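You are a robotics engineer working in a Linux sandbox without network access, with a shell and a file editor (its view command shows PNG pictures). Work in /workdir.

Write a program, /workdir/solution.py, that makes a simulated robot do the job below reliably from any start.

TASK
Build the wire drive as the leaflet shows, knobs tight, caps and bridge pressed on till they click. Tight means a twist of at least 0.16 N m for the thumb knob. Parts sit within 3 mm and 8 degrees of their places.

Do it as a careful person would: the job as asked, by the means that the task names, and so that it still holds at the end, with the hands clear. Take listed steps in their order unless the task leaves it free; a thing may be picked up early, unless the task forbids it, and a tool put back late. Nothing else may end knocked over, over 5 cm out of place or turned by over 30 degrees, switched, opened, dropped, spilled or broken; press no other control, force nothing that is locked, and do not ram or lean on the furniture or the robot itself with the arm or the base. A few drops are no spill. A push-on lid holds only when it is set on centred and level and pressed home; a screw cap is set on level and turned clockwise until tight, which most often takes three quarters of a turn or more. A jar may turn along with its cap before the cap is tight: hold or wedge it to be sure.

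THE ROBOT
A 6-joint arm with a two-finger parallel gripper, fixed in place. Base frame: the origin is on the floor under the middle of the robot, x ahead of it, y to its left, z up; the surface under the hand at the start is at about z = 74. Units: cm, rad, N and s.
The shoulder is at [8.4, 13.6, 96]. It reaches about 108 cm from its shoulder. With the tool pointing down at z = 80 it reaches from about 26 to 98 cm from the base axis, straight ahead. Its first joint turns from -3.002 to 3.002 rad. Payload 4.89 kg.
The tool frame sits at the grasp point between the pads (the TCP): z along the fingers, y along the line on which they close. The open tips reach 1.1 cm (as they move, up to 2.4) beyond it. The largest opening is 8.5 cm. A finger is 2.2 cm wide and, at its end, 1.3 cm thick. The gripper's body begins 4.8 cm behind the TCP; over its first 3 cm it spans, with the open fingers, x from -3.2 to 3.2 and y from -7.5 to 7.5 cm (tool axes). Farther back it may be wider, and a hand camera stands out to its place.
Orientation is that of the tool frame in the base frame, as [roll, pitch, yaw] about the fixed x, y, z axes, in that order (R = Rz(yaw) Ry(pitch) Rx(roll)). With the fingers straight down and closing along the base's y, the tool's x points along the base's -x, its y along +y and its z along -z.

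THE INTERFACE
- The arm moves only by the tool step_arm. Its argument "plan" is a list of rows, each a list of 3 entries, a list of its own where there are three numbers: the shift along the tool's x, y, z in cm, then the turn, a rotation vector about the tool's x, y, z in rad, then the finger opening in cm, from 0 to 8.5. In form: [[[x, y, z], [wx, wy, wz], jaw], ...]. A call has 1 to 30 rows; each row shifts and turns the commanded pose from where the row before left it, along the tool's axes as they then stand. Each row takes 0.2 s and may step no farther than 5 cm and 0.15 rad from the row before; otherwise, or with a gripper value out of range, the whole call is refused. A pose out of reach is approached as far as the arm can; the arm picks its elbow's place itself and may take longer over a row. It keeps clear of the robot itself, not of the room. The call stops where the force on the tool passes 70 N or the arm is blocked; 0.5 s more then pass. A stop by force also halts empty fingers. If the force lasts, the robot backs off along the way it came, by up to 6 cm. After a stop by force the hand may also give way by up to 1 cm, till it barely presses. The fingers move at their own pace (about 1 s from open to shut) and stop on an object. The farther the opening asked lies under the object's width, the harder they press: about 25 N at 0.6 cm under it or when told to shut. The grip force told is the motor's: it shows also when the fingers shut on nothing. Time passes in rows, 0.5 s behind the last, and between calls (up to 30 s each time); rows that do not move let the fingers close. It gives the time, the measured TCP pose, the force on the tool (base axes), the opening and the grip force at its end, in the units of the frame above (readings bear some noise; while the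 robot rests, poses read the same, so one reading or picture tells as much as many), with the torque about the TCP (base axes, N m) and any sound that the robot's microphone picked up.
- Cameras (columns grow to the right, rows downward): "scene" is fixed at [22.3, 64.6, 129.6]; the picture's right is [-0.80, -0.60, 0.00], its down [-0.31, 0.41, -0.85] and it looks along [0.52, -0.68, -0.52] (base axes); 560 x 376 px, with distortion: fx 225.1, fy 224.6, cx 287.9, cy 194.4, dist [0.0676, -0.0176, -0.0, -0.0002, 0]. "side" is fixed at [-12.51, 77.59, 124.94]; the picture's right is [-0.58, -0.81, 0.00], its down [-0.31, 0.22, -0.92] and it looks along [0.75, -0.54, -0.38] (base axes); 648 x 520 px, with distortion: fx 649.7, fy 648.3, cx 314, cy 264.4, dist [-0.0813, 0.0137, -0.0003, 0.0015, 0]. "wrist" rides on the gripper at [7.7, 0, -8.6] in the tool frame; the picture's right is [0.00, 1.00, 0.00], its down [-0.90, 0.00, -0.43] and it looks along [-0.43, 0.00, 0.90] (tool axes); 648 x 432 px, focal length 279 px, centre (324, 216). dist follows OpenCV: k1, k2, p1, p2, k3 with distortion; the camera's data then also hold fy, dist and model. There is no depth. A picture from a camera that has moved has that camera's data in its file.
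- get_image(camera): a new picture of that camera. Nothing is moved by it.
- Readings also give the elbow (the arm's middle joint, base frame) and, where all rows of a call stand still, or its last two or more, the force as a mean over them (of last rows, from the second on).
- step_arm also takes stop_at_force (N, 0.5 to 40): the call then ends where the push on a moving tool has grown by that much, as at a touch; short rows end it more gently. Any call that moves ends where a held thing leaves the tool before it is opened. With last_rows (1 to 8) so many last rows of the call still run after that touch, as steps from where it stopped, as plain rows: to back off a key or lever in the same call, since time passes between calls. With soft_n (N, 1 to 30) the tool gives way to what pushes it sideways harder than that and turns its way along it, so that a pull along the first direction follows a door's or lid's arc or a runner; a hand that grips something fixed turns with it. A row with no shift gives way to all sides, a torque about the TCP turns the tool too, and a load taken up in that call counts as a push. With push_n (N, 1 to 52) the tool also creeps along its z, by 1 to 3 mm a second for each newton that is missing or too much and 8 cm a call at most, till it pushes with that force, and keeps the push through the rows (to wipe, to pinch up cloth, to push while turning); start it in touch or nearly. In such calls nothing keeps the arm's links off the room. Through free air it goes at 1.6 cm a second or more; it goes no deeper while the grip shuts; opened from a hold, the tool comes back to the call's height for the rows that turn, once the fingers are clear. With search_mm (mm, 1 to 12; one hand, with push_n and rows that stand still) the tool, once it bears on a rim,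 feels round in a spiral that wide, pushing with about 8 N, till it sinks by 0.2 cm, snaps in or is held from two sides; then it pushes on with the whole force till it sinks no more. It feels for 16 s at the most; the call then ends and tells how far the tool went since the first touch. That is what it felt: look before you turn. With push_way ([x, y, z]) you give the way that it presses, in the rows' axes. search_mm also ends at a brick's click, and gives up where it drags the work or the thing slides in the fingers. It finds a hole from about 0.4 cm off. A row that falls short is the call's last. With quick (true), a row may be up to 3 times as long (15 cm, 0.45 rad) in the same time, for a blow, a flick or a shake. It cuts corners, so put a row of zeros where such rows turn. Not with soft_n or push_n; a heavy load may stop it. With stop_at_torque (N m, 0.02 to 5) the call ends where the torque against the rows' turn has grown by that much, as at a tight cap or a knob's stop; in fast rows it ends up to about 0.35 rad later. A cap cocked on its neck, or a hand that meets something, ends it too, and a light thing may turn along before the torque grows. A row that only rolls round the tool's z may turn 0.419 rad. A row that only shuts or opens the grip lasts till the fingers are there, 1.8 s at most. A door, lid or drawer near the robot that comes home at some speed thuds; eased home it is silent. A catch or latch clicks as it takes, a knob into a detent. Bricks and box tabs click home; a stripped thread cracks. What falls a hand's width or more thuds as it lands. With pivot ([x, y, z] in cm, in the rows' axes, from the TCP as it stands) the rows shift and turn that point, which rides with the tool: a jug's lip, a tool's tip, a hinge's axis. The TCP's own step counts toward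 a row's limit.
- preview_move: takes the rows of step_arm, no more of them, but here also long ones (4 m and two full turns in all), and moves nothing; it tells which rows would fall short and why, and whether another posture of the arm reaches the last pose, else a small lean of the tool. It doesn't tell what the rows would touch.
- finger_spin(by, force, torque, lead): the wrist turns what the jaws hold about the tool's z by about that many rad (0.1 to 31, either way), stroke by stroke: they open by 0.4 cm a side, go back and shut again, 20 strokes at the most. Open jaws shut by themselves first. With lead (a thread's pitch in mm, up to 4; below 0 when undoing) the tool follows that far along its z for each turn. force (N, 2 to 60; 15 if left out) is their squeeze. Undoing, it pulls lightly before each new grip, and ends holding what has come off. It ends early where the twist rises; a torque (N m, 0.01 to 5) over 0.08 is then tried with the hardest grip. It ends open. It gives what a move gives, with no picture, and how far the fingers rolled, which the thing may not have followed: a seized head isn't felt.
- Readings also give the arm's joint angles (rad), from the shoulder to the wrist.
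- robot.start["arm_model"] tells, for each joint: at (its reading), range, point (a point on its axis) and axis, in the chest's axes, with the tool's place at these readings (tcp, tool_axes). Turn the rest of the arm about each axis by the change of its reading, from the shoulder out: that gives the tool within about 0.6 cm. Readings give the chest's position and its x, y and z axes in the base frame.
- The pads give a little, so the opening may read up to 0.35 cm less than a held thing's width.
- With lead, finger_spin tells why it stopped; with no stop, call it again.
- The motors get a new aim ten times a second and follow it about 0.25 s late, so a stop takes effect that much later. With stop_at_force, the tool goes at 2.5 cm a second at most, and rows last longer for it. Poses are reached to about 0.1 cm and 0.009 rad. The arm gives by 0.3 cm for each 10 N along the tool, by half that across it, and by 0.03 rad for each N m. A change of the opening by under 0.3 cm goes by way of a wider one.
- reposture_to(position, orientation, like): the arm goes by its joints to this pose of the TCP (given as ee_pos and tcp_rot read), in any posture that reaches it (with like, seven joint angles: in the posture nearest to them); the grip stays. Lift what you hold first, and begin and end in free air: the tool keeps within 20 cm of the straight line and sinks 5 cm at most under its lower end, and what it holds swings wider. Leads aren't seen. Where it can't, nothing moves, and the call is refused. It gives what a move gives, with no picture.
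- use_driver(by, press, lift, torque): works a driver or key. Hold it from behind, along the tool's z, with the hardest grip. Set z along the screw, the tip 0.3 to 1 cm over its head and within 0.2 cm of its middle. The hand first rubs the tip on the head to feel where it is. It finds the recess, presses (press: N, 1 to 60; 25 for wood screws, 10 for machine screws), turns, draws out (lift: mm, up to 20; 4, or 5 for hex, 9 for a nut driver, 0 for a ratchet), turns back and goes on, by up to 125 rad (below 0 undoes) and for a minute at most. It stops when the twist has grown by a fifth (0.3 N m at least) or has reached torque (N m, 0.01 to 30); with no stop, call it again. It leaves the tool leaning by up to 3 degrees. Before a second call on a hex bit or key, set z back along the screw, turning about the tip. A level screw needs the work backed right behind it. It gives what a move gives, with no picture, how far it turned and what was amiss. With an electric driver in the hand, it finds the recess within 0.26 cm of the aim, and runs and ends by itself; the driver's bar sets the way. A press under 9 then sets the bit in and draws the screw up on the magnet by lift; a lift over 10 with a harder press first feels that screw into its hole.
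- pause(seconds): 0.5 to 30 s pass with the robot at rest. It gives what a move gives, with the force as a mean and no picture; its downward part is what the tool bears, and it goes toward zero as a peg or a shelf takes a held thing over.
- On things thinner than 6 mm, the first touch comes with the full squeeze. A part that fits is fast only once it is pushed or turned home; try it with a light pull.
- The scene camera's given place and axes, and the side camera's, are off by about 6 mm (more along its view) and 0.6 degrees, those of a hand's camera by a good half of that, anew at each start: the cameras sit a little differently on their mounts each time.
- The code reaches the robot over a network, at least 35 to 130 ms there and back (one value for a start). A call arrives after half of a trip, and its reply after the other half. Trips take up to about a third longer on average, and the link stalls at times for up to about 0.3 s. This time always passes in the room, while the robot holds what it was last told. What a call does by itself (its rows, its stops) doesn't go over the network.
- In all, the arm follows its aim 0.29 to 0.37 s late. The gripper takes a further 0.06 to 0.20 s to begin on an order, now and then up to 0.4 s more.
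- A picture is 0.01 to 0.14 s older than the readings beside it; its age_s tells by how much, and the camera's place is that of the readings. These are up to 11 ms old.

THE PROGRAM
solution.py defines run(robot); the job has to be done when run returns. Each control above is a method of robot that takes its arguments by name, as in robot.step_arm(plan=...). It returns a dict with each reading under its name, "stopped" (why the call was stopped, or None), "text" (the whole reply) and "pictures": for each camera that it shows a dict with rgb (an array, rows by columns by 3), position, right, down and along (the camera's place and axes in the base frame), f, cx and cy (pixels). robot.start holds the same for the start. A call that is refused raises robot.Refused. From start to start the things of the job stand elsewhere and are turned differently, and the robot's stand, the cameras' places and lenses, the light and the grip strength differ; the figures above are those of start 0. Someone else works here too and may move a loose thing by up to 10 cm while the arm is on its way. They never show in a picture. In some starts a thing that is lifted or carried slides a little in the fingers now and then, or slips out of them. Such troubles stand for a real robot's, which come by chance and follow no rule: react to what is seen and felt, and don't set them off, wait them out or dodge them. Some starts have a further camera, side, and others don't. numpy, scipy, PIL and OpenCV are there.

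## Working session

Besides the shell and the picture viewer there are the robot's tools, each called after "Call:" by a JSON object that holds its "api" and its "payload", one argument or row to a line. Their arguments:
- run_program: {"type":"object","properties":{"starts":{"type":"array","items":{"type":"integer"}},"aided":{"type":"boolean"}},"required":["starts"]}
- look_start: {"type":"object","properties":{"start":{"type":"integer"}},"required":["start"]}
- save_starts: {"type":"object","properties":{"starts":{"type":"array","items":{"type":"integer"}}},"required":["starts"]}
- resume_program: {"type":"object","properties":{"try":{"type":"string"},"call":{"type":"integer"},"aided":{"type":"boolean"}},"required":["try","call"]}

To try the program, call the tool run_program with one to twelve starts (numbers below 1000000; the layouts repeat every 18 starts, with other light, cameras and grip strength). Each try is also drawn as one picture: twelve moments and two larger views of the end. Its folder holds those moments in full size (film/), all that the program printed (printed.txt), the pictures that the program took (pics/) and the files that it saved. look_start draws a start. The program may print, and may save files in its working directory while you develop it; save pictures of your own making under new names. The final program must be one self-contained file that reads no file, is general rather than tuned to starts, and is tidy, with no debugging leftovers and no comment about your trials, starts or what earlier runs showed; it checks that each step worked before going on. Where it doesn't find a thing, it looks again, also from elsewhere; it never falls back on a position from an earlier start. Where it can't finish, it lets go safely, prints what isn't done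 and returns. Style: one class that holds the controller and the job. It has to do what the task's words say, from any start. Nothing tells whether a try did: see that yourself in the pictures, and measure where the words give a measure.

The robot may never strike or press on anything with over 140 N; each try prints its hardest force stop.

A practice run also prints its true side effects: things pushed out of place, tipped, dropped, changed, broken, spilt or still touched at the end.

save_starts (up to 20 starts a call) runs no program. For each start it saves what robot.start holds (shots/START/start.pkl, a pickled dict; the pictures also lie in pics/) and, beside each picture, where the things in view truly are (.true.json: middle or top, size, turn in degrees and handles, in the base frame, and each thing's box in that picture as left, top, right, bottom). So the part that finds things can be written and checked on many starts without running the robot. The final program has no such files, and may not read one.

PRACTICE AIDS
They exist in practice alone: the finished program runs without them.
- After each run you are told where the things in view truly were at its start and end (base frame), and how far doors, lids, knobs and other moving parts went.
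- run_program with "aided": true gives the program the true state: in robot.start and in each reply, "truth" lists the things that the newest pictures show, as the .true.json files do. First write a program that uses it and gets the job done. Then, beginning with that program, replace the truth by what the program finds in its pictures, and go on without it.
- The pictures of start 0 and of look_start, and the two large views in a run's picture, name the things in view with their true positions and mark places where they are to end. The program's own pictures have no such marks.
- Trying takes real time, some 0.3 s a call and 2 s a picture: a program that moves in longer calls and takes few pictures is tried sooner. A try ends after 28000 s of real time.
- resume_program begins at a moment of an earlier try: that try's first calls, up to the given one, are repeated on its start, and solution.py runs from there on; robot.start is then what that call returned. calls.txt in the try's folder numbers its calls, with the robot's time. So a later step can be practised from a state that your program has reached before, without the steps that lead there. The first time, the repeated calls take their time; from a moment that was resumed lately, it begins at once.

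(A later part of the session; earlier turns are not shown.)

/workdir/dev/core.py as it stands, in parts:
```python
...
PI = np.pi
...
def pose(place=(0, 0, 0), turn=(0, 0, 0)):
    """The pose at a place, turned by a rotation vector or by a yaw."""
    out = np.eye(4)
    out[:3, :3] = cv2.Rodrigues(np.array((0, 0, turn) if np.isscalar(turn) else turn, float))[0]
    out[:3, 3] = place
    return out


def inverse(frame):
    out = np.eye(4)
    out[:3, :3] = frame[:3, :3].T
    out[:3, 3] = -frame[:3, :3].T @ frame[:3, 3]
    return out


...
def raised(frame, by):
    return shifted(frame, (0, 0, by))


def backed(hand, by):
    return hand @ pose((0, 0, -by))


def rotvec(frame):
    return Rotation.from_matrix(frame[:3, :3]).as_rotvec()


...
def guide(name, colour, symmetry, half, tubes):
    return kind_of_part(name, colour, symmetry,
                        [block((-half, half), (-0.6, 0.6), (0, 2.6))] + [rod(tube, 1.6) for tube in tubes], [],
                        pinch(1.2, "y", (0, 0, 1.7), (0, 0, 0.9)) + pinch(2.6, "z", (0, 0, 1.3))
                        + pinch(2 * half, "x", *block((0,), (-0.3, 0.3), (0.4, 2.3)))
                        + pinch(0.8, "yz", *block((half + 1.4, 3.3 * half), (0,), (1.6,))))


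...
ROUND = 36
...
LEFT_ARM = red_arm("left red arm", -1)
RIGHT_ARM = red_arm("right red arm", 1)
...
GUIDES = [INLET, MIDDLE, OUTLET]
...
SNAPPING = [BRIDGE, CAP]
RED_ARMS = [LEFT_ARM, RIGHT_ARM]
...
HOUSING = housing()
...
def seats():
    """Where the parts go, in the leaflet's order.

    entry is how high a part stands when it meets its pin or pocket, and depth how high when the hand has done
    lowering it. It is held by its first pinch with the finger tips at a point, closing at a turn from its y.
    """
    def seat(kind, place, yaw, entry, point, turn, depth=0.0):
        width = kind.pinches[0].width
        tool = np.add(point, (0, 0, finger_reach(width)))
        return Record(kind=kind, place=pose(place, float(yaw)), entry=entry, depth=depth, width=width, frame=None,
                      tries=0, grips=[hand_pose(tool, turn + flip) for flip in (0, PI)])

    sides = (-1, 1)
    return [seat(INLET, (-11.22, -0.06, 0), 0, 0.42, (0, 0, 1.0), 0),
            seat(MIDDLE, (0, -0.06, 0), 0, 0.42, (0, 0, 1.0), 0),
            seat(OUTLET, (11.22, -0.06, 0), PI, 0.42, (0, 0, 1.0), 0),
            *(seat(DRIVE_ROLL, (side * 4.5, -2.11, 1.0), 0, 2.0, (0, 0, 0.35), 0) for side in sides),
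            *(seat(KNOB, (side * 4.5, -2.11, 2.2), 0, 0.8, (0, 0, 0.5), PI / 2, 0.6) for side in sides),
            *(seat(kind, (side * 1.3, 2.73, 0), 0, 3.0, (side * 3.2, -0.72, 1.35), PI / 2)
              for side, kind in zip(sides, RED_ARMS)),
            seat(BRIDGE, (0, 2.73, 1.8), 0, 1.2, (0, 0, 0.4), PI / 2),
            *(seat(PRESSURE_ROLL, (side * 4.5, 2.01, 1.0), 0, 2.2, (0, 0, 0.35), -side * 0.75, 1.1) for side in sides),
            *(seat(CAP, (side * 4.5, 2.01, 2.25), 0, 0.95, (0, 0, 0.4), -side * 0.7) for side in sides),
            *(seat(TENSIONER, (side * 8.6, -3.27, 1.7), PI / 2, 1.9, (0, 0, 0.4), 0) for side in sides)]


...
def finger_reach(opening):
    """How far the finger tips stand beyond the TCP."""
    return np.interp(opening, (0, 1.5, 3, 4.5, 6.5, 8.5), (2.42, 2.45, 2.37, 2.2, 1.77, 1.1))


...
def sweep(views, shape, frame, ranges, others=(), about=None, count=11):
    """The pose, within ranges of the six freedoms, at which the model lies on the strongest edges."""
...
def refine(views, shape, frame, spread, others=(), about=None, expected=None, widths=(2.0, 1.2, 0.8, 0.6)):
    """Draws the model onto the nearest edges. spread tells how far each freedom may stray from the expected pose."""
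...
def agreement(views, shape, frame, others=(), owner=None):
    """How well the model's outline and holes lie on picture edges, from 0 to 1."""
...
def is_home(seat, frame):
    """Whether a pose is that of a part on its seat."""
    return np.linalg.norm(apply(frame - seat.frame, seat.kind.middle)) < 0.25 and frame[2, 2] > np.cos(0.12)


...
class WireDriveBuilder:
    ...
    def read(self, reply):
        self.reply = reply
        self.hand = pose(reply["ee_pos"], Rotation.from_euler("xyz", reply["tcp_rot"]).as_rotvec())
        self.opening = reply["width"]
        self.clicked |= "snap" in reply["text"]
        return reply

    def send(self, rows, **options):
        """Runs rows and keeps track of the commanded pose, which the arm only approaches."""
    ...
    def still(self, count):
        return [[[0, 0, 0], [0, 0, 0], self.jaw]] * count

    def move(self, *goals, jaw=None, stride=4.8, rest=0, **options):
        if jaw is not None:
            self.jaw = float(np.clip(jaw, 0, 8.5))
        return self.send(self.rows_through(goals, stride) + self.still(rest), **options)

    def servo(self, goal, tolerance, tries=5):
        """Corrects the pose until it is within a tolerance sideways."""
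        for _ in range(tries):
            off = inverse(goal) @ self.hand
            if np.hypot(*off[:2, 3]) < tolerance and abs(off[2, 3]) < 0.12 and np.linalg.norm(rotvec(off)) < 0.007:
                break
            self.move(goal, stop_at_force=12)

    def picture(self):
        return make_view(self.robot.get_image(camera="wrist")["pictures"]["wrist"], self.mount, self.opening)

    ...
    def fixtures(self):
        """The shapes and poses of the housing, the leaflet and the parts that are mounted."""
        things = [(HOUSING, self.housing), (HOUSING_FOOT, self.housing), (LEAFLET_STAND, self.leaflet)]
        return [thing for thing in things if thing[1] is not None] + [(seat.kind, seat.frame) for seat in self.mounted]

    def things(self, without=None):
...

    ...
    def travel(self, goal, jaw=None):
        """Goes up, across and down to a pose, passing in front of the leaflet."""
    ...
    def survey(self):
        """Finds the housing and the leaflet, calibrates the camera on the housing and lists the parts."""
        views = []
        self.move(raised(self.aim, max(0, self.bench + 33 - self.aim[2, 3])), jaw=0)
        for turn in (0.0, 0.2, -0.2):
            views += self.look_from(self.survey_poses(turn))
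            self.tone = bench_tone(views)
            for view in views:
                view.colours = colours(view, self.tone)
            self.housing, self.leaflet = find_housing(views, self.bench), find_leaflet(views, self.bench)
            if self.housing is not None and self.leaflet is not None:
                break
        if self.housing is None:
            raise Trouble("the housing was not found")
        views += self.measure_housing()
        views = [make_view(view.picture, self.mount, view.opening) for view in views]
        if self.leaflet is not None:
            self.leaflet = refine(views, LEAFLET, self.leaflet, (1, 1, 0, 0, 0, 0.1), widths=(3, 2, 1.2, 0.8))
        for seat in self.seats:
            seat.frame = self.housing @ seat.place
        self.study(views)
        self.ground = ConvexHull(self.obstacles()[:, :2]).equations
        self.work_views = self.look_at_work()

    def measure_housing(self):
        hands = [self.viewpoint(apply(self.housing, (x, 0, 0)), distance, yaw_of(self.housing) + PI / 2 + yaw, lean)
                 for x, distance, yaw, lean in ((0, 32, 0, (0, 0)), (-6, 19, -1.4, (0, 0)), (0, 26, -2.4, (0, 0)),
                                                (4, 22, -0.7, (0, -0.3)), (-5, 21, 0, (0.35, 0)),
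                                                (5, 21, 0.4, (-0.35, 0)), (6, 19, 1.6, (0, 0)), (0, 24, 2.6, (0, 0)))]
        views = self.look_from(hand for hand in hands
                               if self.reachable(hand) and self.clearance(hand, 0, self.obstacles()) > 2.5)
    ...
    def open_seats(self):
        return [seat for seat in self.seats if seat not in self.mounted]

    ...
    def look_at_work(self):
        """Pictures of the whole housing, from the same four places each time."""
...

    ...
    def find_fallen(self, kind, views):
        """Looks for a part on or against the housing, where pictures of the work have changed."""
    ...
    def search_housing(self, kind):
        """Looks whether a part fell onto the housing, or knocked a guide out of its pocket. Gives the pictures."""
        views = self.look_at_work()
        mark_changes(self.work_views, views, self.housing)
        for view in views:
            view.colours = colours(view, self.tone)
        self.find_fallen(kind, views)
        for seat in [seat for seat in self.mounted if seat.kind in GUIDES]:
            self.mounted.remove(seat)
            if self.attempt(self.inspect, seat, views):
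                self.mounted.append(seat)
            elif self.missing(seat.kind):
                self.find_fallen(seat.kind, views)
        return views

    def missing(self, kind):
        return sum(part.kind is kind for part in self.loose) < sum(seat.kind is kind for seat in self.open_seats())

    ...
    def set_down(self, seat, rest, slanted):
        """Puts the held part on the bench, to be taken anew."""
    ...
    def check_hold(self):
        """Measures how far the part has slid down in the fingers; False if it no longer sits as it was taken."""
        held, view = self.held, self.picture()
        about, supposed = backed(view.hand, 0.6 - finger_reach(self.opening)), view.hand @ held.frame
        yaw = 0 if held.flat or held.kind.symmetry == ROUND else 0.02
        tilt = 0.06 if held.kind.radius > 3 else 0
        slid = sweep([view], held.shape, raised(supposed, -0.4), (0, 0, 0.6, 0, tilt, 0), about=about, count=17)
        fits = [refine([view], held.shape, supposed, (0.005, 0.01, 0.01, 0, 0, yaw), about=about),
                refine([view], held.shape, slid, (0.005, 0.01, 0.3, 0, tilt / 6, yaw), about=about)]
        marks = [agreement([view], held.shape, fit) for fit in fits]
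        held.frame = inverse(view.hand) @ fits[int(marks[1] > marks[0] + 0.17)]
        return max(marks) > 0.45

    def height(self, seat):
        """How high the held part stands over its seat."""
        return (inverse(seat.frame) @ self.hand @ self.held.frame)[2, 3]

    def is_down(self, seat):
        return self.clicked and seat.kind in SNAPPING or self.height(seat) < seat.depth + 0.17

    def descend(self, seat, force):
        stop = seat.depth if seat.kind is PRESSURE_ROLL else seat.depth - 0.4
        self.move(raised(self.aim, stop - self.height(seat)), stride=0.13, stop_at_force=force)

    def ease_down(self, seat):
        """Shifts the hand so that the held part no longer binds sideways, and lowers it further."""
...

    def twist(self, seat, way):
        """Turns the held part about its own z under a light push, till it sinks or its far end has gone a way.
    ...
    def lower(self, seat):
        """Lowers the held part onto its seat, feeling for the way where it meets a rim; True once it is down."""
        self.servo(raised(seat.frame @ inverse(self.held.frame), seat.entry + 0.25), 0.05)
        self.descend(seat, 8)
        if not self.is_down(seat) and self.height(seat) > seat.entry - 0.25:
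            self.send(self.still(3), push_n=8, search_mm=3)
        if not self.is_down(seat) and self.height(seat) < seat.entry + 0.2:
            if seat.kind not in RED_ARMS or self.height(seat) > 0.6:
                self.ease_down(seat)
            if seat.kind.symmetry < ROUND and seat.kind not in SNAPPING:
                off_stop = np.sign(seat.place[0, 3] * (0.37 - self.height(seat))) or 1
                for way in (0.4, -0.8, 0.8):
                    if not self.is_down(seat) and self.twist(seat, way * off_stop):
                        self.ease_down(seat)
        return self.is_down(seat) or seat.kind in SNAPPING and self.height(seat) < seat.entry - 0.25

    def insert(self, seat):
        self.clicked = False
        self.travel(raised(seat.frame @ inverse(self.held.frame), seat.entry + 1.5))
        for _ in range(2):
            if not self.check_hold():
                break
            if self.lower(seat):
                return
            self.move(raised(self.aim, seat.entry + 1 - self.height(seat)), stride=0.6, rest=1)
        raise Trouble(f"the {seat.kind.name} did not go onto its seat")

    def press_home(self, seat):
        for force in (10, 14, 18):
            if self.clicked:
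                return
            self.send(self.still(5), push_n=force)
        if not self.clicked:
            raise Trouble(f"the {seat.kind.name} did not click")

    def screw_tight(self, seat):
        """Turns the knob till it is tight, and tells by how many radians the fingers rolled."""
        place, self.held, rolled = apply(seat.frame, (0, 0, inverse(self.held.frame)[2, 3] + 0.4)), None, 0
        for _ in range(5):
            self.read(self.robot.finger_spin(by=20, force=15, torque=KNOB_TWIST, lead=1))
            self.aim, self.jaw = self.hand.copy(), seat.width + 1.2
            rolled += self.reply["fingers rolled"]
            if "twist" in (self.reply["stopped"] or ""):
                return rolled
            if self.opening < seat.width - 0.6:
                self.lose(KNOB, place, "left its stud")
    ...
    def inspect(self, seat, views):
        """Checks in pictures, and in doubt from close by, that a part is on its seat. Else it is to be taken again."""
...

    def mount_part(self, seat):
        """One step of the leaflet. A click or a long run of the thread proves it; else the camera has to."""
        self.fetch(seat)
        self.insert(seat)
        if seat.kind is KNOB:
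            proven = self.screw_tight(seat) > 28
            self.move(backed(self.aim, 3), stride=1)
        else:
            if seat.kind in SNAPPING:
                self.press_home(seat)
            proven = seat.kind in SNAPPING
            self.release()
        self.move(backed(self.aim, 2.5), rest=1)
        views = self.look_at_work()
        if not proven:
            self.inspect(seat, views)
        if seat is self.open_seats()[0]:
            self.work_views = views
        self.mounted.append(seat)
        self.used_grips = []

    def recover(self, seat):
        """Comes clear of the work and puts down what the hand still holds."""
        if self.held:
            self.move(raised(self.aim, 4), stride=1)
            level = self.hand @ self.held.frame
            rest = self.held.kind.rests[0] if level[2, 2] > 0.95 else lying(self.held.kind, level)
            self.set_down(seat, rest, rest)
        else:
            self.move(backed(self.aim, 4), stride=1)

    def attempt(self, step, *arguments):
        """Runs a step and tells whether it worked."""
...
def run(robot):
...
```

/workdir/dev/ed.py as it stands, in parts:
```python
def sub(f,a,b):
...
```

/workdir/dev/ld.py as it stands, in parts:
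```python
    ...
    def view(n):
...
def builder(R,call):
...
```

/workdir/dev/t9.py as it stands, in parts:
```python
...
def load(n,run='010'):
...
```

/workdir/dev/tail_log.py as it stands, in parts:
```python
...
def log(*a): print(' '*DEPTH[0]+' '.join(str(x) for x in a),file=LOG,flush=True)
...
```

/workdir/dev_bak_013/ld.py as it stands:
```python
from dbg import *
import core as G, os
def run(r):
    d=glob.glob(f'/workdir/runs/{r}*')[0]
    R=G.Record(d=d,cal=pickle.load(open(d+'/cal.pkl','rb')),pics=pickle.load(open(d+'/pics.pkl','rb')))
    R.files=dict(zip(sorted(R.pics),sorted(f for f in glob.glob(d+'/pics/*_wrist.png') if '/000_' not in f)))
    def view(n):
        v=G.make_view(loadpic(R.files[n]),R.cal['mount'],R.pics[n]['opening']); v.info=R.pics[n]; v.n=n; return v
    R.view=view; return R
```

View /workdir/a.png

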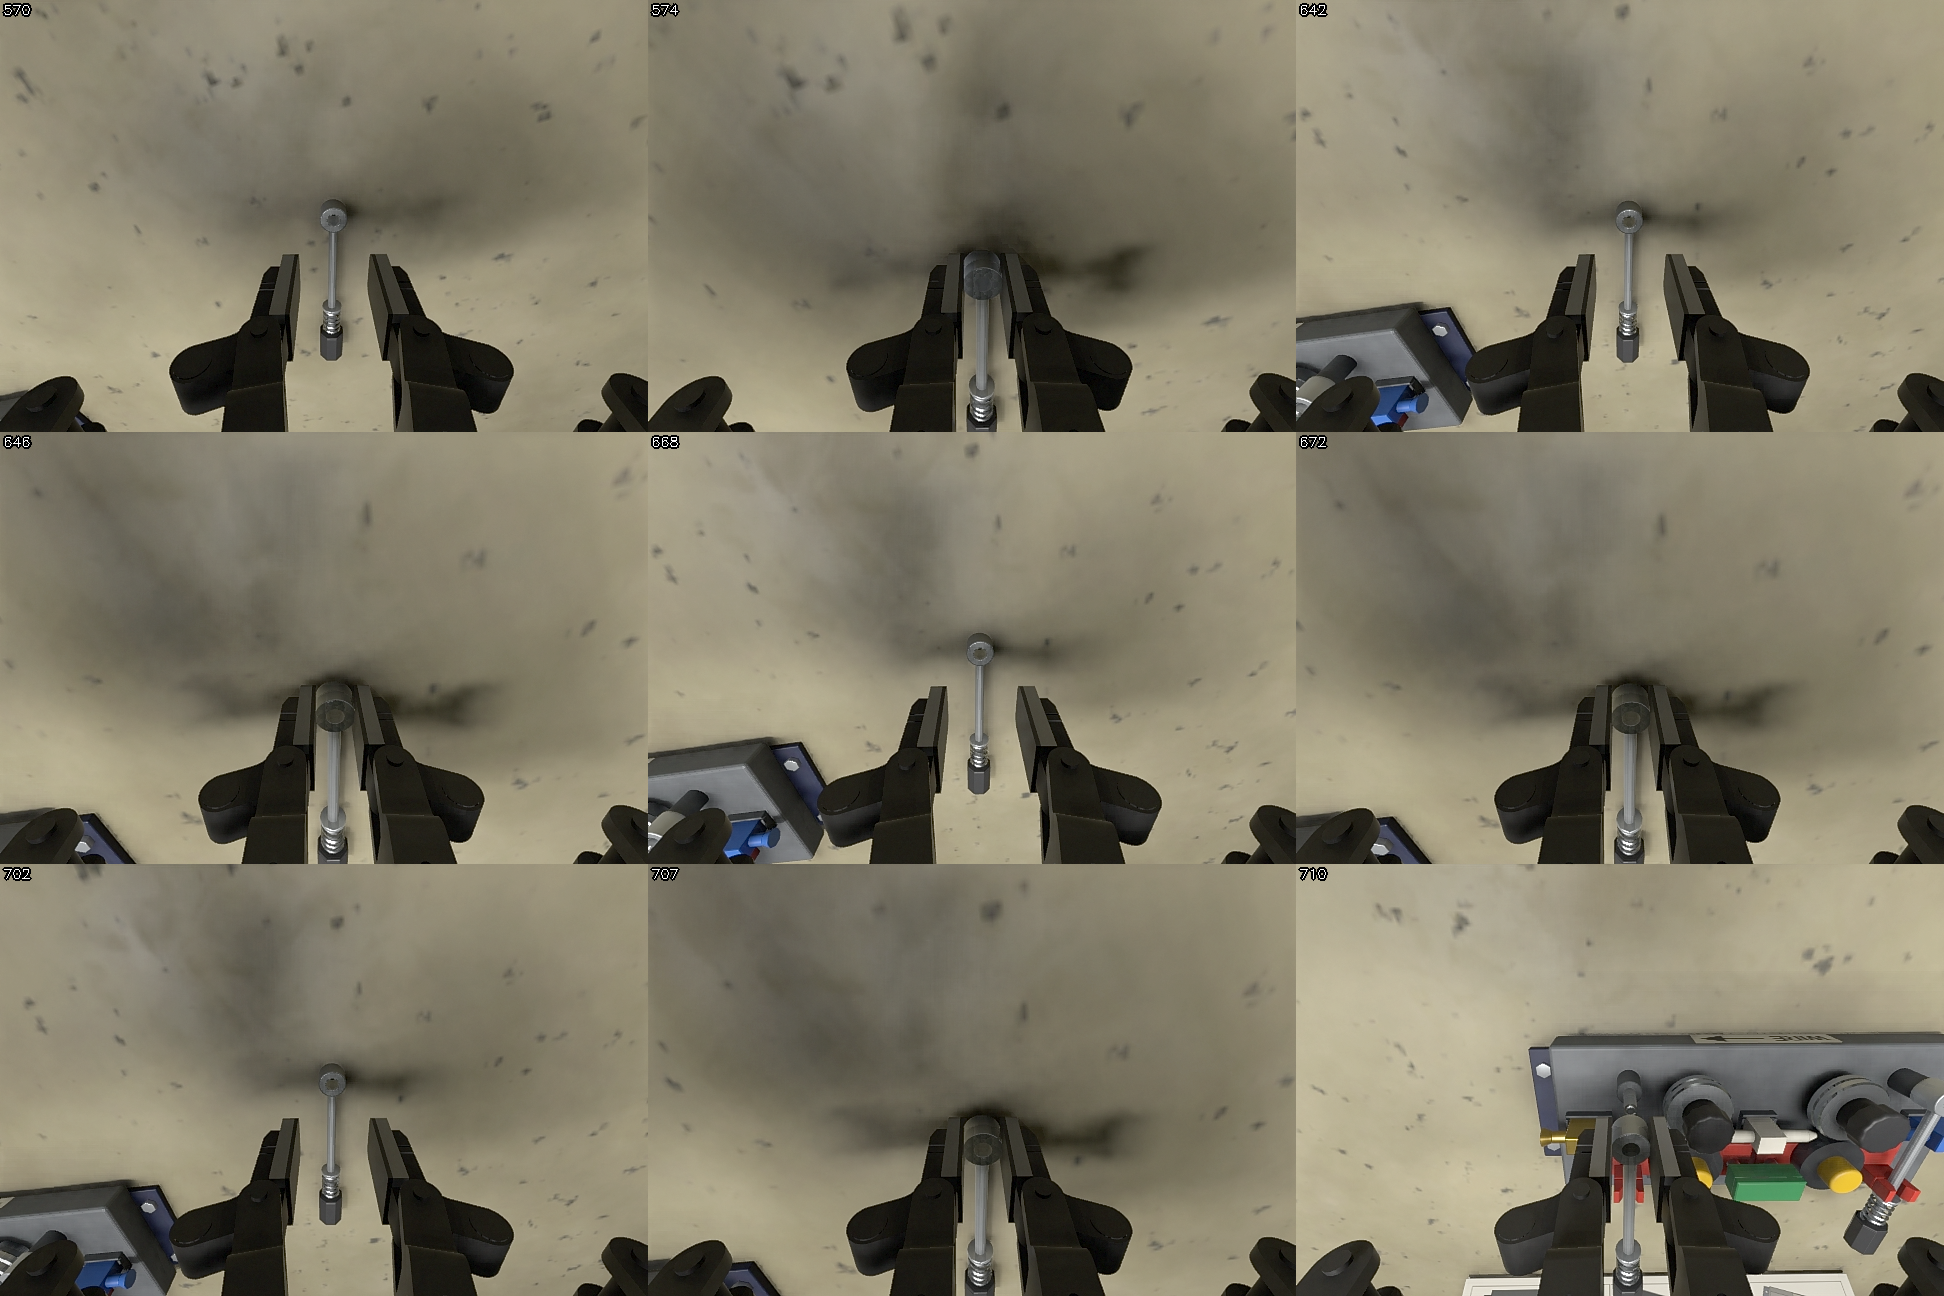

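```bash
cd /workdir/dev; cat > y6.py <<'EOF'
from ld import *
from core import *
from ld import run
import re,os,time
rows=[]
for d in sorted(glob.glob('/workdir/runs/02[14]_*')+glob.glob('/workdir/runs/019_*')):
    R=run(os.path.basename(d)); L=open(d+'/log.txt').read().split('\n')
    for i,l in enumerate(L):
        m=re.match(r'\s*hold (\d+) ',l)
        if not m: continue
        n=int(m[1]); held=R.pics[n]['held']
        if 'red arm' not in held[0]: continue
        kind=LEFT_ARM if 'left' in held[0] else RIGHT_ARM; side=-1 if kind is LEFT_ARM else 1
        v=R.view(n); sup=v.hand@held[1]; t=time.time()
        about=backed(v.hand,0.6-finger_reach(1))
        fit=sweep([v],kind,raised(sup,-.4),(0,0,0.6,0,0.06,0.15),about=about,count=17)
        fit=refine([v],kind,fit,(0.05,0.01,0.3,0,0.02,0.05),about=about,expected=sup)
        dd=inverse(about)@fit@inverse(sup)@about
        f2=refine([v],kind,sup,(0.05,0.01,0,0,0,0.05),about=about); d2=inverse(about)@f2@inverse(sup)@about
        rows.append(np.r_[dd[:3,3],rotvec(dd)])
        print(os.path.basename(d),n,side,dd[:3,3],rotvec(dd),f'{agreement([v],kind,fit):.2f}',d2[:2,3],rotvec(d2)[2:],f'{agreement([v],kind,f2):.2f}', l[:60])
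rows=np.array(rows); print(np.median(rows,0),1.48*np.median(abs(rows-np.median(rows,0)),0))
EOF
python3 y6.py
```

```text
019_start55 222 -1 [-0.053  0.    -0.016] [-0.    -0.013 -0.001] 0.84 [-0.073  0.   ] [-0.002] 0.83   hold 222 True [0.86 0.86] [ 0. -0.  0.] [-0.  0. -0.] TRUE
019_start55 243 1 [0.014 0.011 0.027] [-0.    -0.003 -0.004] 0.84 [0.026 0.012] [-0.004] 0.84   hold 243 True [0.93 0.93] [0. 0. 0.] [-0. -0.  0.] TRUE[ 0
019_start56 244 -1 [-0.038  0.003  0.008] [ 0.    -0.009  0.004] 0.79 [-0.044  0.002] [0.003] 0.79   hold 244 True [0.88 0.88] [0. 0. 0.] [-0. -0.  0.] TRUE[-0
019_start56 264 1 [0.012 0.003 0.021] [-0.     0.006 -0.002] 0.83 [0.029 0.004] [-0.003] 0.83   hold 264 True [0.91 0.91] [ 0. -0.  0.] [ 0.  0. -0.] TRUE
019_start57 267 -1 [ 0.042 -0.005  0.014] [-0.    -0.01  -0.003] 0.76 [ 0.032 -0.005] [-0.002] 0.78   hold 267 True [0.83 0.82] [-0. -0.  0.] [-0.  0. -0.] TRUE
019_start57 311 1 [-0.023 -0.003  0.028] [ 0.    -0.014  0.001] 0.82 [-0.027 -0.002] [0.002] 0.83   hold 311 True [0.83 0.87] [ 0.01 -0.    0.  ] [-0.  0. -0.
019_start58 213 -1 [ 0.009 -0.01   0.002] [ 0.    -0.015  0.005] 0.84 [-0.012 -0.011] [0.004] 0.83   hold 213 True [0.9  0.89] [ 0. -0.  0.] [0. 0. 0.] TRUE[-0
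019_start58 232 1 [-0.035 -0.006 -0.017] [-0.    -0.009 -0.001] 0.86 [-0.055 -0.007] [0.001] 0.85   hold 232 True [0.94 0.95] [ 0. -0.  0.] [ 0.  0. -0.] TRUE
019_start59 240 -1 [ 0.044  0.    -0.018] [0.    0.006 0.004] 0.80 [0.039 0.001] [0.004] 0.80   hold 240 True [0.79 0.78] [ 0.  0. -0.] [-0. -0.  0.] TRUE
019_start59 276 1 [-0.021 -0.001  0.041] [-0.     0.003  0.   ] 0.79 [0.004 0.001] [-0.] 0.77   hold 276 True [0.84 0.86] [0. 0. 0.] [ 0.  0. -0.] TRUE[ 0
019_start60 203 -1 [ 0.029 -0.004  0.051] [-0.    -0.001 -0.004] 0.76 [ 0.034 -0.005] [0.003] 0.80   hold 203 True [0.84 0.84] [-0.   -0.    0.01] [ 0. -0. -0.
019_start60 232 1 [-0.009 -0.     0.048] [-0.  0. -0.] 0.79 [0.017 0.003] [-0.002] 0.79   hold 232 True [0.79 0.78] [ 0.01 -0.    0.  ] [-0.  0. -0.
019_start61 316 -1 [ 0.053 -0.004  0.043] [-0.    -0.003  0.   ] 0.75 [ 0.061 -0.006] [0.003] 0.79   hold 316 True [0.88 0.88] [ 0. -0. -0.] [-0.  0.  0.] TRUE
019_start61 340 1 [-0.042 -0.001  0.006] [-0.    -0.002  0.001] 0.85 [-0.04 -0.  ] [0.001] 0.85   hold 340 True [0.89 0.89] [-0.  0.  0.] [-0. -0.  0.] TRUE
019_start62 197 -1 [ 0.02  -0.006  0.022] [0.    0.003 0.   ] 0.85 [ 0.035 -0.007] [0.] 0.86   hold 197 True [0.89 0.89] [-0. -0.  0.] [ 0.  0. -0.] TRUE
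019_start62 219 1 [-0.023  0.006  0.064] [-0.     0.02   0.005] 0.84 [0.029 0.003] [0.004] 0.75   hold 219 True [0.7  0.92] [ 0.06 -0.    0.03] [-0.    0.03
019_start64 255 -1 [-0.019 -0.003  0.016] [ 0.    -0.009  0.001] 0.85 [-0.026 -0.003] [-0.] 0.84   hold 255 True [0.88 0.88] [ 0. -0.  0.] [ 0. -0.  0.] TRUE
019_start64 277 1 [-0.005  0.     0.01 ] [ 0.     0.007 -0.004] 0.87 [0.007 0.001] [-0.005] 0.87   hold 277 True [0.92 0.93] [0. 0. 0.] [-0.  0. -0.] TRUE[ 0
019_start65 256 -1 [ 0.001 -0.007  0.021] [-0.    -0.008 -0.005] 0.76 [ 0.    -0.008] [-0.004] 0.79   hold 256 True [0.9  0.87] [-0.01 -0.    0.  ] [ 0. -0. -0.
019_start65 279 1 [-0.015 -0.002  0.019] [-0.    -0.004  0.   ] 0.80 [-0.009 -0.   ] [0.] 0.80   hold 279 True [0.88 0.88] [-0.  0.  0.] [-0.  0.  0.] TRUE
021_start80 199 -1 [ 0.026 -0.007  0.011] [ 0.    -0.     0.004] 0.80 [ 0.028 -0.008] [0.005] 0.81   hold 199 True [0.88 0.89] [ 0.01 -0.   -0.  ] [-0.  0.  0.
021_start80 219 1 [-0.035 -0.004  0.   ] [-0.    -0.006 -0.002] 0.84 [-0.042 -0.004] [-0.001] 0.84   hold 219 True [0.91 0.91] [ 0.01 -0.    0.  ] [ 0. -0. -0.
021_start81 220 -1 [-0.032 -0.003 -0.011] [ 0.    -0.012  0.003] 0.84 [-0.05  -0.004] [0.002] 0.83   hold 220 True [0.92 0.92] [ 0. -0. -0.] [-0.  0.  0.] 
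021_start81 245 1 [-0.022  0.005 -0.007] [ 0.    -0.004 -0.003] 0.92 [-0.03   0.006] [-0.003] 0.92   hold 245 True [0.9  0.91] [0. 0. 0.] [ 0. -0. -0.] 
021_start82 224 -1 [-0.007 -0.004 -0.025] [ 0.    -0.001  0.   ] 0.83 [-0.021 -0.004] [-0.001] 0.81   hold 224 True [0.84 0.84] [ 0. -0.  0.] [-0. -0.  0.] 
021_start82 244 1 [0.03  0.001 0.013] [ 0.     0.006 -0.002] 0.84 [0.042 0.001] [-0.003] 0.85   hold 244 True [0.9  0.89] [0. 0. 0.] [-0. -0. -0.] 
021_start83 236 -1 [-0.003 -0.003  0.072] [-0.    -0.013 -0.004] 0.70 [ 0.009 -0.006] [0.001] 0.75   hold 236 True [0.8 0.8] [-0. -0.  0.] [ 0. -0. -0.] 
021_start83 258 1 [-0.01  -0.001  0.057] [ 0.    -0.008 -0.002] 0.77 [0.013 0.003] [-0.003] 0.76   hold 258 True [0.82 0.84] [ 0. -0.  0.] [-0.  0. -0.] 
021_start84 211 -1 [ 0.006 -0.007  0.041] [-0.    -0.01  -0.002] 0.76 [ 0.013 -0.009] [-0.001] 0.78   hold 211 True [0.81 0.82] [-0. -0.  0.] [ 0.  0. -0.] 
021_start84 234 1 [ 0.021 -0.003  0.05 ] [-0.    -0.012 -0.002] 0.85 [0.032 0.001] [-0.002] 0.85   hold 234 True [0.86 0.86] [ 0.   -0.    0.01] [ 0. -0. -0.
021_start85 291 -1 [-0.003 -0.008  0.015] [ 0.    -0.004  0.002] 0.82 [-0.002 -0.008] [0.002] 0.83   hold 291 True [0.89 0.89] [-0. -0.  0.] [ 0.  0. -0.] 
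021_start85 312 1 [-0.02 -0.    0.01] [-0.    -0.     0.001] 0.84 [-0.016  0.   ] [0.001] 0.84   hold 312 True [0.88 0.88] [0.01 0.   0.  ] [-0. -0. -0.] 
021_start86 236 -1 [ 0.025 -0.004  0.019] [-0.     0.004  0.001] 0.80 [ 0.033 -0.004] [0.003] 0.82   hold 236 True [0.85 0.88] [0.01 0.   0.  ] [-0.  0.  0.] 
021_start86 256 1 [-0.012  0.     0.019] [-0.     0.004 -0.005] 0.83 [0.001 0.001] [-0.005] 0.83   hold 256 True [0.82 0.84] [ 0.   -0.    0.01] [ 0. -0. -0.
021_start87 234 -1 [ 0.045 -0.01  -0.004] [-0.     0.008  0.002] 0.83 [ 0.05 -0.01] [0.003] 0.84   hold 234 True [0.93 0.93] [ 0. -0.  0.] [0. 0. 0.] 
021_start87 253 1 [-0.008 -0.002 -0.014] [-0.     0.009  0.001] 0.86 [-0.008 -0.002] [-0.] 0.85   hold 253 True [0.92 0.91] [-0.  0.  0.] [ 0. -0.  0.] 
024_start120 252 -1 [-0.002 -0.007  0.004] [ 0.    -0.008 -0.001] 0.81 [-0.01  -0.007] [-0.002] 0.80   hold 252 True [0.89 0.9 ] [-0. -0.  0.] [-0.  0. -0.] 
024_start120 277 1 [0.029 0.002 0.024] [-0.     0.019  0.025] 0.87 [0.048 0.002] [0.017] 0.79   hold 277 True [0.7 0.9] [ 0.01 -0.02  0.03] [-0.    0.03  
024_start121 246 -1 [-0.023 -0.003  0.017] [ 0.    -0.016  0.001] 0.84 [-0.036 -0.005] [0.001] 0.84   hold 246 True [0.9  0.91] [ 0.  0. -0.] [ 0. -0.  0.] 
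024_start121 270 1 [ 0.004 -0.008  0.002] [-0.     0.002  0.   ] 0.83 [ 0.006 -0.008] [-0.] 0.83   hold 270 True [0.91 0.91] [ 0. -0.  0.] [-0.  0. -0.] 
024_start122 261 -1 [0.029 0.003 0.022] [-0.     0.004 -0.001] 0.78 [0.041 0.003] [-0.] 0.79   hold 261 True [0.86 0.85] [0.01 0.   0.  ] [-0. -0.  0.] 
024_start122 288 1 [-0.013  0.007  0.048] [-0.    -0.011 -0.003] 0.83 [-0.001  0.008] [-0.003] 0.82   hold 288 True [0.9  0.89] [0.01 0.   0.01] [-0. -0. -0.] 
024_start123 266 -1 [ 0.041 -0.002 -0.006] [-0.     0.005  0.006] 0.85 [ 0.035 -0.002] [0.005] 0.84   hold 266 True [0.9 0.9] [-0. -0.  0.] [-0.  0. -0.] 
024_start123 295 1 [ 0.01  -0.002 -0.004] [-0.     0.005 -0.002] 0.88 [ 0.012 -0.002] [-0.002] 0.88   hold 295 True [0.95 0.95] [ 0. -0.  0.] [ 0. -0. -0.] 
024_start124 305 -1 [ 0.03   0.    -0.012] [0.    0.003 0.002] 0.87 [0.023 0.   ] [0.001] 0.85   hold 305 True [0.86 0.88] [0. 0. 0.] [-0.  0.  0.] 
024_start124 328 1 [0.033 0.    0.011] [-0.     0.002 -0.001] 0.88 [0.041 0.001] [-0.002] 0.88   hold 328 True [0.94 0.94] [ 0. -0.  0.] [ 0. -0. -0.] 
024_start125 281 -1 [ 0.034  0.002 -0.021] [0.    0.004 0.002] 0.83 [0.027 0.   ] [0.002] 0.82   hold 281 True [0.9  0.91] [ 0.01 -0.   -0.  ] [ 0. -0.  0.
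024_start125 307 -1 [ 0.023  0.002 -0.105] [ 0.001  0.031 -0.116] 0.79 [0.013 0.   ] [0.004] 0.32   hold 307 False [0.32 0.35] [ 0.02 -0.    0.  ] [ 0.   -0. 
024_start125 322 -1 [-0.044 -0.004 -0.023] [ 0.    -0.01   0.001] 0.83 [-0.067 -0.004] [-0.001] 0.81   hold 322 True [0.91 0.91] [-0. -0.  0.] [-0. -0. -0.] 
024_start125 346 1 [-0.04   0.001 -0.027] [ 0.    -0.004 -0.005] 0.87 [-0.058  0.001] [-0.003] 0.87   hold 346 True [0.93 0.92] [0.01 0.   0.  ] [-0.  0. -0.] 
024_start126 263 -1 [ 0.064 -0.003  0.009] [-0.001  0.044  0.113] 0.66 [ 0.008 -0.   ] [-0.002] 0.20   hold 263 False [0.23 0.24] [-0.02  0.   -0.  ] [ 0.   -0. 
024_start126 277 -1 [ 0.003 -0.006  0.013] [0.    0.005 0.012] 0.80 [ 0.013 -0.006] [0.01] 0.78   hold 277 True [0.83 0.85] [ 0.01 -0.    0.  ] [ 0. -0.  0.
024_start126 323 -1 [ 0.018 -0.004  0.078] [0.    0.004 0.001] 0.72 [ 0.045 -0.004] [0.006] 0.73   hold 323 True [0.77 0.82] [ 0.01 -0.    0.  ] [-0. -0.  0.
024_start126 351 1 [ 0.002 -0.002  0.044] [-0.     0.001 -0.   ] 0.79 [0.027 0.001] [-0.002] 0.78   hold 351 True [0.83 0.84] [-0. -0.  0.] [-0.  0.  0.] 
024_start127 292 -1 [-0.    -0.007  0.026] [ 0.    -0.005 -0.   ] 0.86 [ 0.003 -0.008] [0.001] 0.86   hold 292 True [0.87 0.87] [-0. -0.  0.] [-0. -0. -0.] 
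024_start127 318 1 [-0.011 -0.001  0.028] [-0.    -0.01  -0.006] 0.87 [-0.008  0.002] [-0.006] 0.87   hold 318 True [0.93 0.94] [0. 0. 0.] [ 0.  0. -0.] 
024_start128 255 -1 [-0.026  0.002  0.016] [ 0.    -0.014  0.   ] 0.87 [-0.036  0.001] [-0.] 0.85   hold 255 True [0.84 0.85] [ 0. -0.  0.] [0. 0. 0.] 
024_start128 279 1 [-0.005  0.002  0.051] [-0.    -0.002 -0.005] 0.90 [0.015 0.002] [-0.007] 0.88   hold 279 True [0.94 0.94] [0. 0. 0.] [-0.  0. -0.] 
024_start129 327 -1 [ 0.056 -0.001 -0.027] [-0.     0.011  0.003] 0.83 [ 0.053 -0.   ] [0.002] 0.81   hold 327 True [0.89 0.89] [ 0.  0. -0.] [0. 0. 0.] 
024_start129 425 1 [-0.038  0.001 -0.048] [-0.     0.006  0.001] 0.87 [-0.059  0.001] [0.002] 0.83   hold 425 True [0.94 0.93] [0. 0. 0.] [ 0.  0. -0.] 
[-0.001 -0.002  0.013 -0.    -0.001  0.   ] [0.032 0.004 0.024 0.    0.01  0.003]
```

```bash
cd /workdir/dev; cp -r /workdir/dev /workdir/dev_bak_024; cat ed.py; python3 - <<'EOF'
from ed import sub
sub('p1_geom.py','''*(seat(kind, (side * 1.3, 2.73, 0), 0, 3.0, (side * 3.2, -0.72, 1.35), PI / 2)''','''*(seat(kind, (side * 1.3, 2.73, 0), side * 0.008, 3.0, (side * 3.2, -0.72, 1.35), PI / 2)''')
sub('p1_geom.py','''(side * 4.5, 2.01, 1.0), 0, 2.2''','''(side * 4.5, 2.02, 1.0), 0, 2.2''')
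sub('p1_geom.py','''(side * 4.5, 2.01, 2.25), 0, 0.95''','''(side * 4.5, 2.02, 2.25), 0, 0.95''')
sub('p6_mount.py','''        held.frame = inverse(view.hand) @ fits[int(marks[1] > marks[0] + 0.17)]
        return max(marks) > 0.45
''','''        held.frame = inverse(view.hand) @ fits[int(marks[1] > marks[0] + 0.17)]
        return max(marks) > 0.45

    def check_arm_hold(self):
        """The same for a red arm, which can also turn about the pin by which it is held."""
        held, view, others = self.held, self.picture(), self.fixtures()
        about, supposed = backed(view.hand, 0.6 - finger_reach(self.opening)), view.hand @ held.frame
        frame = sweep([view], held.kind, raised(supposed, -0.4), (0, 0, 0.6, 0, 0.06, 0.15), others, about, 17)
        frame = refine([view], held.kind, frame, (0.05, 0.01, 0.3, 0, 0.02, 0.05), others, about, supposed)
        held.frame = inverse(view.hand) @ frame
        return agreement([view], held.kind, frame, others) > 0.6
''')
sub('p6_mount.py','''            if seat.kind not in RED_ARMS or self.height(seat) > 0.6:
                self.ease_down(seat)
            if seat.kind.symmetry < ROUND and seat.kind not in SNAPPING:
                off_stop = np.sign(seat.place[0, 3] * (0.37 - self.height(seat))) or 1
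                for way in (0.4, -0.8, 0.8):
                    if not self.is_down(seat) and self.twist(seat, way * off_stop):
                        self.ease_down(seat)
        return self.is_down(seat) or seat.kind in SNAPPING and self.height(seat) < seat.entry - 0.25

    def insert(self, seat):
        self.clicked = False
        self.travel(raised(seat.frame @ inverse(self.held.frame), seat.entry + 1.5))
        for _ in range(2):
            if not self.check_hold():
                break
            if self.lower(seat):
                return
''','''            self.ease_down(seat)
            if seat.kind.symmetry < ROUND and seat.kind not in SNAPPING:
                for way in (0.4, -0.8, 0.8):
                    if not self.is_down(seat) and self.twist(seat, way):
                        self.ease_down(seat)
        return self.is_down(seat) or seat.kind in SNAPPING and self.height(seat) < seat.entry - 0.25

    def lower_arm(self, seat):
        """Lowers a red arm onto its pivot and between its stops; True once it is down.

        Feeling for the way would swing it against a guide. So it is lifted off what it meets and measured anew.
        """
        height = seat.entry + 0.25
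        for turn in np.sign(seat.place[0, 3]) * np.array((0, 0.005, -0.01, 0.02, -0.02)):
            self.servo(raised(seat.frame @ pose(turn=turn) @ inverse(self.held.frame), height), 0.05)
            self.descend(seat, 8)
            if self.height(seat) > 0.7:
                self.send(self.still(2), push_n=7)
                self.ease_down(seat)
            if self.is_down(seat):
                return True
            height = self.height(seat) + 0.4
            self.move(raised(self.aim, 0.4), stride=0.2, rest=1)
            if not self.check_arm_hold():
                break
        return False

    def insert(self, seat):
        check, lower = (self.check_arm_hold, self.lower_arm) if seat.kind in RED_ARMS else (self.check_hold, self.lower)
        self.clicked = False
        self.travel(raised(seat.frame @ inverse(self.held.frame), seat.entry + 1.5))
        for _ in range(2):
            if not check():
                break
            if lower(seat):
                return
''')
sub('p6_mount.py','''        views = self.look_at_work()
        if not proven:
            self.inspect(seat, views)
        if seat is self.open_seats()[0]:
            self.work_views = views
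        self.mounted.append(seat)
        self.used_grips = []
''','''        self.mounted.append(seat)
        self.used_grips = []
        views = self.look_at_work()
        if (proven or self.confirm(seat, views)) & self.confirm_guides(views):
            self.work_views = views
''')
sub('p6_mount.py','''    def mount_part(self, seat):''','''    def confirm(self, seat, views):
        """Inspects a mounted part, and opens its step again if it is not on its seat."""
        self.mounted.remove(seat)
        if self.attempt(self.inspect, seat, views):
            self.mounted.append(seat)
        return seat in self.mounted

    def confirm_guides(self, views):
        """The guides only stand in shallow pockets, and later steps can knock them out."""
        return all([self.confirm(seat, views) for seat in self.mounted[:] if seat.kind in GUIDES])

    def mount_part(self, seat):''')
sub('p6_mount.py','''            self.set_down(seat, rest, rest)
        else:''','''            self.set_down(seat, rest, rest)
            self.confirm_guides(self.look_at_work())
        else:''')
sub('p4_look.py','''        for seat in [seat for seat in self.mounted if seat.kind in GUIDES]:
            self.mounted.remove(seat)
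            if self.attempt(self.inspect, seat, views):
                self.mounted.append(seat)
            elif self.missing(seat.kind):
                self.find_fallen(seat.kind, views)
        return views
''','''        self.confirm_guides(views)
        return views
''')
EOF
cat > y7.py <<'EOF'
# guide re-inspection on all work views of a run
from ld import *
from core import *
from ld import run
import re,os,time,sys
for d in sorted(glob.glob('/workdir/runs/024_*')):
    R=run(os.path.basename(d)); SN=pickle.load(open(d+'/snaps.pkl','rb')); seen=set(); out=[]
    for call in list(SN)+[None]:
        b=builder(R,call or max(SN))
        if call is None: ns=sorted(R.pics)[-4:]; b.mounted=list(b.seats); b.loose=[]
        else: ns=tuple(b.work)
        if tuple(ns) in seen: continue
        seen.add(tuple(ns)); V=[R.view(n) for n in ns]; row=[]; t=time.time()
        for seat in [s for s in b.mounted if s.kind in GUIDES]:
            b.mounted.remove(seat)
            kind, others = seat.kind, b.things()
            lean = 0.12 if kind.radius > 4.5 else 0
            frame = sweep(V, kind, raised(seat.frame, 0.4), (0, 0, 0.7, 0, lean, lean), others, seat.frame, 13)
            frame = refine(V, kind, frame, (0.03, 0.03, 0.3, 0.02, max(lean, 0.02), lean), others, seat.frame)
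            row.append(f"{agreement(V,kind,frame,others)*100:.0f}"+('' if is_home(seat,frame) else '!'))
            b.mounted.append(seat)
        out.append('/'.join(row))
    print(os.path.basename(d),' '.join(out),f'{time.time()-t:.1f}s',flush=True)
EOF
bash mk.sh tail_log.py; python3 y7.py
```

```text
def sub(f,a,b):
    s=open(f).read(); assert s.count(a)==1,(f,a,s.count(a)); open(f,'w').write(s.replace(a,b))
024_start120  80 79/80 81/82/77 77/81/76 77/81/76 77/81/77 77/84/80 76/83/76 76/83/76 78/83/77 77/82/78 77/82/74 78/83/79 77/82/78 78/82/76 75/77/74 0.5s
024_start121  83 81/83 83/84/85 79/83/85 80/84/85 80/85/86 82/85/84 76/86/84 76/85/82 77/85/82 82/86/82 83/85/81 82/86/83 80/86/82 81/86/82 84/87/82 0.5s
024_start122  75 76/81 74/78/69 74/82/73 73/81/73 75/81/74 76/84/75 75/85/76 75/85/73 74/82/72 76/82/73 74/83/73 76/82/72 74/83/75 73/79/75 73/84/72 0.5s
024_start123  84 82/84 83/82/90 83/83/88 83/83/88 83/83/89 84/86/86 81/85/87 78/84/84 82/84/89 81/84/87 78/85/87 79/84/87 81/85/87 83/86/87 83/86/87 0.6s
024_start124  84 84/84 83/84/86 82/81/86 82/85/88 83/85/87 81/84/88 83/83/86 83/84/86 82/85/88 84/84/87 83/83/84 82/82/83 84/84/85 83/85/87 86/86/86 0.7s
024_start125  82 80/83 80/82/81 82/84/82 80/80/78 81/82/81 81/81/78 40!/81/81 41!/81/77 40!/84/82 43!/81/79 43!/80/79 41!/84/82 42!/82/79 42!/84/78 38!/84/78 0.7s
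024_start126  74 71/82 73/82/75 72/81/70 71/82/72 71/83/72 72/84/72 48!/83/74 45!/85/69 47!/81/70 45!/82/67 48/79/65 50/82/69 48/81/69 45!/82/67 43!/79/66 0.7s
024_start127  83 81/86 83/86/78 79/87/73 80/84/76 78/86/77 80/85/77 78/86/77 76/84/73 80/85/72 80/85/74 78/84/74 79/85/73 78/86/74 79/85/75 80/84/73 0.6s
024_start128  84 86/86 85/86/87 85/85/86 82/85/86 84/85/87 85/85/85 82/86/85 82/87/88 82/85/86 84/85/85 84/86/86 82/87/84 80/85/85 84/87/86 85/88/84 0.7s
024_start129  85 86/88 87/85/88 87/87/89 85/86/87 86/86/89 86/88/87 85/88/88 86/87/88 84/86/87 83/87/88 84/87/88 87/89/87 85/87/87 85/88/86 86/87/84 0.6s
```

```bash
cd /workdir/dev; cat > y8.py <<'EOF'
from ld import *
from core import *
from ld import run
import re,os,time,sys
for d in sorted(glob.glob('/workdir/runs/024_*')+glob.glob('/workdir/runs/022_*')+glob.glob('/workdir/runs/021_*')+glob.glob('/workdir/runs/019_*')):
    R=run(os.path.basename(d)); SN=pickle.load(open(d+'/snaps.pkl','rb')); T=open(d+'/log.txt').read()
    b=builder(R,min(SN)); ns=getattr(b,'work',None) or [n for n in sorted(R.pics) if n<=min(SN)][-4:]
    V=[R.view(n) for n in ns]; c=agreement(V,HOUSING,b.housing)
    I=np.array([float(x) for x in re.findall(r'inspect <[^>]*> ([0-9.]+)',T)]+[np.nan])
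    Hh=np.array([max(float(a),float(x)) for a,x in re.findall(r'hold \d+ True \[([0-9.]+) +([0-9.]+)',T)])
    P=re.findall(r'pin_down \d+ ([0-9.]+)',T)
    print(os.path.basename(d),f'clarity {c:.2f} inspect min {np.nanmin(I):.2f} mean {np.nanmean(I):.2f} ratio {np.nanmin(I)/c:.2f}  hold min {Hh.min():.2f} mean {Hh.mean():.2f}',P,flush=True)
EOF
python3 y8.py 2>/dev/null
```

```text
019_start55 clarity 0.88 inspect min nan mean nan ratio nan  hold min 0.76 mean 0.87 []
019_start56 clarity 0.86 inspect min nan mean nan ratio nan  hold min 0.75 mean 0.87 []
019_start57 clarity 0.82 inspect min nan mean nan ratio nan  hold min 0.63 mean 0.80 []
019_start58 clarity 0.88 inspect min nan mean nan ratio nan  hold min 0.72 mean 0.88 []
019_start59 clarity 0.83 inspect min nan mean nan ratio nan  hold min 0.75 mean 0.85 []
019_start60 clarity 0.79 inspect min nan mean nan ratio nan  hold min 0.55 mean 0.79 []
019_start61 clarity 0.87 inspect min nan mean nan ratio nan  hold min 0.75 mean 0.87 []
019_start62 clarity 0.88 inspect min nan mean nan ratio nan  hold min 0.77 mean 0.88 []
019_start64 clarity 0.88 inspect min nan mean nan ratio nan  hold min 0.74 mean 0.88 []
019_start65 clarity 0.85 inspect min nan mean nan ratio nan  hold min 0.66 mean 0.85 []
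021_start80 clarity 0.85 inspect min nan mean nan ratio nan  hold min 0.69 mean 0.83 []
021_start81 clarity 0.90 inspect min nan mean nan ratio nan  hold min 0.78 mean 0.89 []
021_start82 clarity 0.85 inspect min nan mean nan ratio nan  hold min 0.71 mean 0.85 []
021_start83 clarity 0.75 inspect min nan mean nan ratio nan  hold min 0.64 mean 0.76 []
021_start84 clarity 0.81 inspect min nan mean nan ratio nan  hold min 0.63 mean 0.78 []
021_start85 clarity 0.86 inspect min nan mean nan ratio nan  hold min 0.73 mean 0.85 []
021_start86 clarity 0.84 inspect min nan mean nan ratio nan  hold min 0.71 mean 0.82 []
021_start87 clarity 0.89 inspect min nan mean nan ratio nan  hold min 0.79 mean 0.88 []
022_start91 clarity 0.81 inspect min 0.70 mean 0.82 ratio 0.87  hold min 0.73 mean 0.81 ['0.79', '0.79', '0.88', '0.81', '0.86', '0.86', '0.85', '0.85', '0.85', '0.84']
022_start92 clarity 0.83 inspect min 0.80 mean 0.82 ratio 0.97  hold min 0.85 mean 0.90 []
022_start93 clarity 0.80 inspect min 0.79 mean 0.83 ratio 0.99  hold min 0.82 mean 0.85 ['0.71']
022_start94 clarity 0.85 inspect min 0.85 mean 0.88 ratio 1.00  hold min 0.81 mean 0.86 ['0.87', '0.46', '0.75']
024_start120 clarity 0.82 inspect min 0.72 mean 0.80 ratio 0.88  hold min 0.74 mean 0.84 []
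024_start121 clarity 0.87 inspect min 0.79 mean 0.83 ratio 0.91  hold min 0.73 mean 0.87 []
024_start122 clarity 0.81 inspect min 0.69 mean 0.78 ratio 0.86  hold min 0.69 mean 0.84 []
024_start123 clarity 0.86 inspect min 0.80 mean 0.86 ratio 0.93  hold min 0.73 mean 0.87 []
024_start124 clarity 0.87 inspect min 0.81 mean 0.85 ratio 0.93  hold min 0.73 mean 0.87 ['0.17']
024_start125 clarity 0.81 inspect min 0.77 mean 0.82 ratio 0.95  hold min 0.77 mean 0.88 []
024_start126 clarity 0.78 inspect min 0.65 mean 0.78 ratio 0.83  hold min 0.58 mean 0.77 ['0.76']
024_start127 clarity 0.82 inspect min 0.73 mean 0.80 ratio 0.89  hold min 0.63 mean 0.83 ['0.19']
024_start128 clarity 0.88 inspect min 0.80 mean 0.85 ratio 0.91  hold min 0.48 mean 0.86 ['0.28']
024_start129 clarity 0.87 inspect min 0.82 mean 0.86 ratio 0.94  hold min 0.73 mean 0.89 ['0.12']
```

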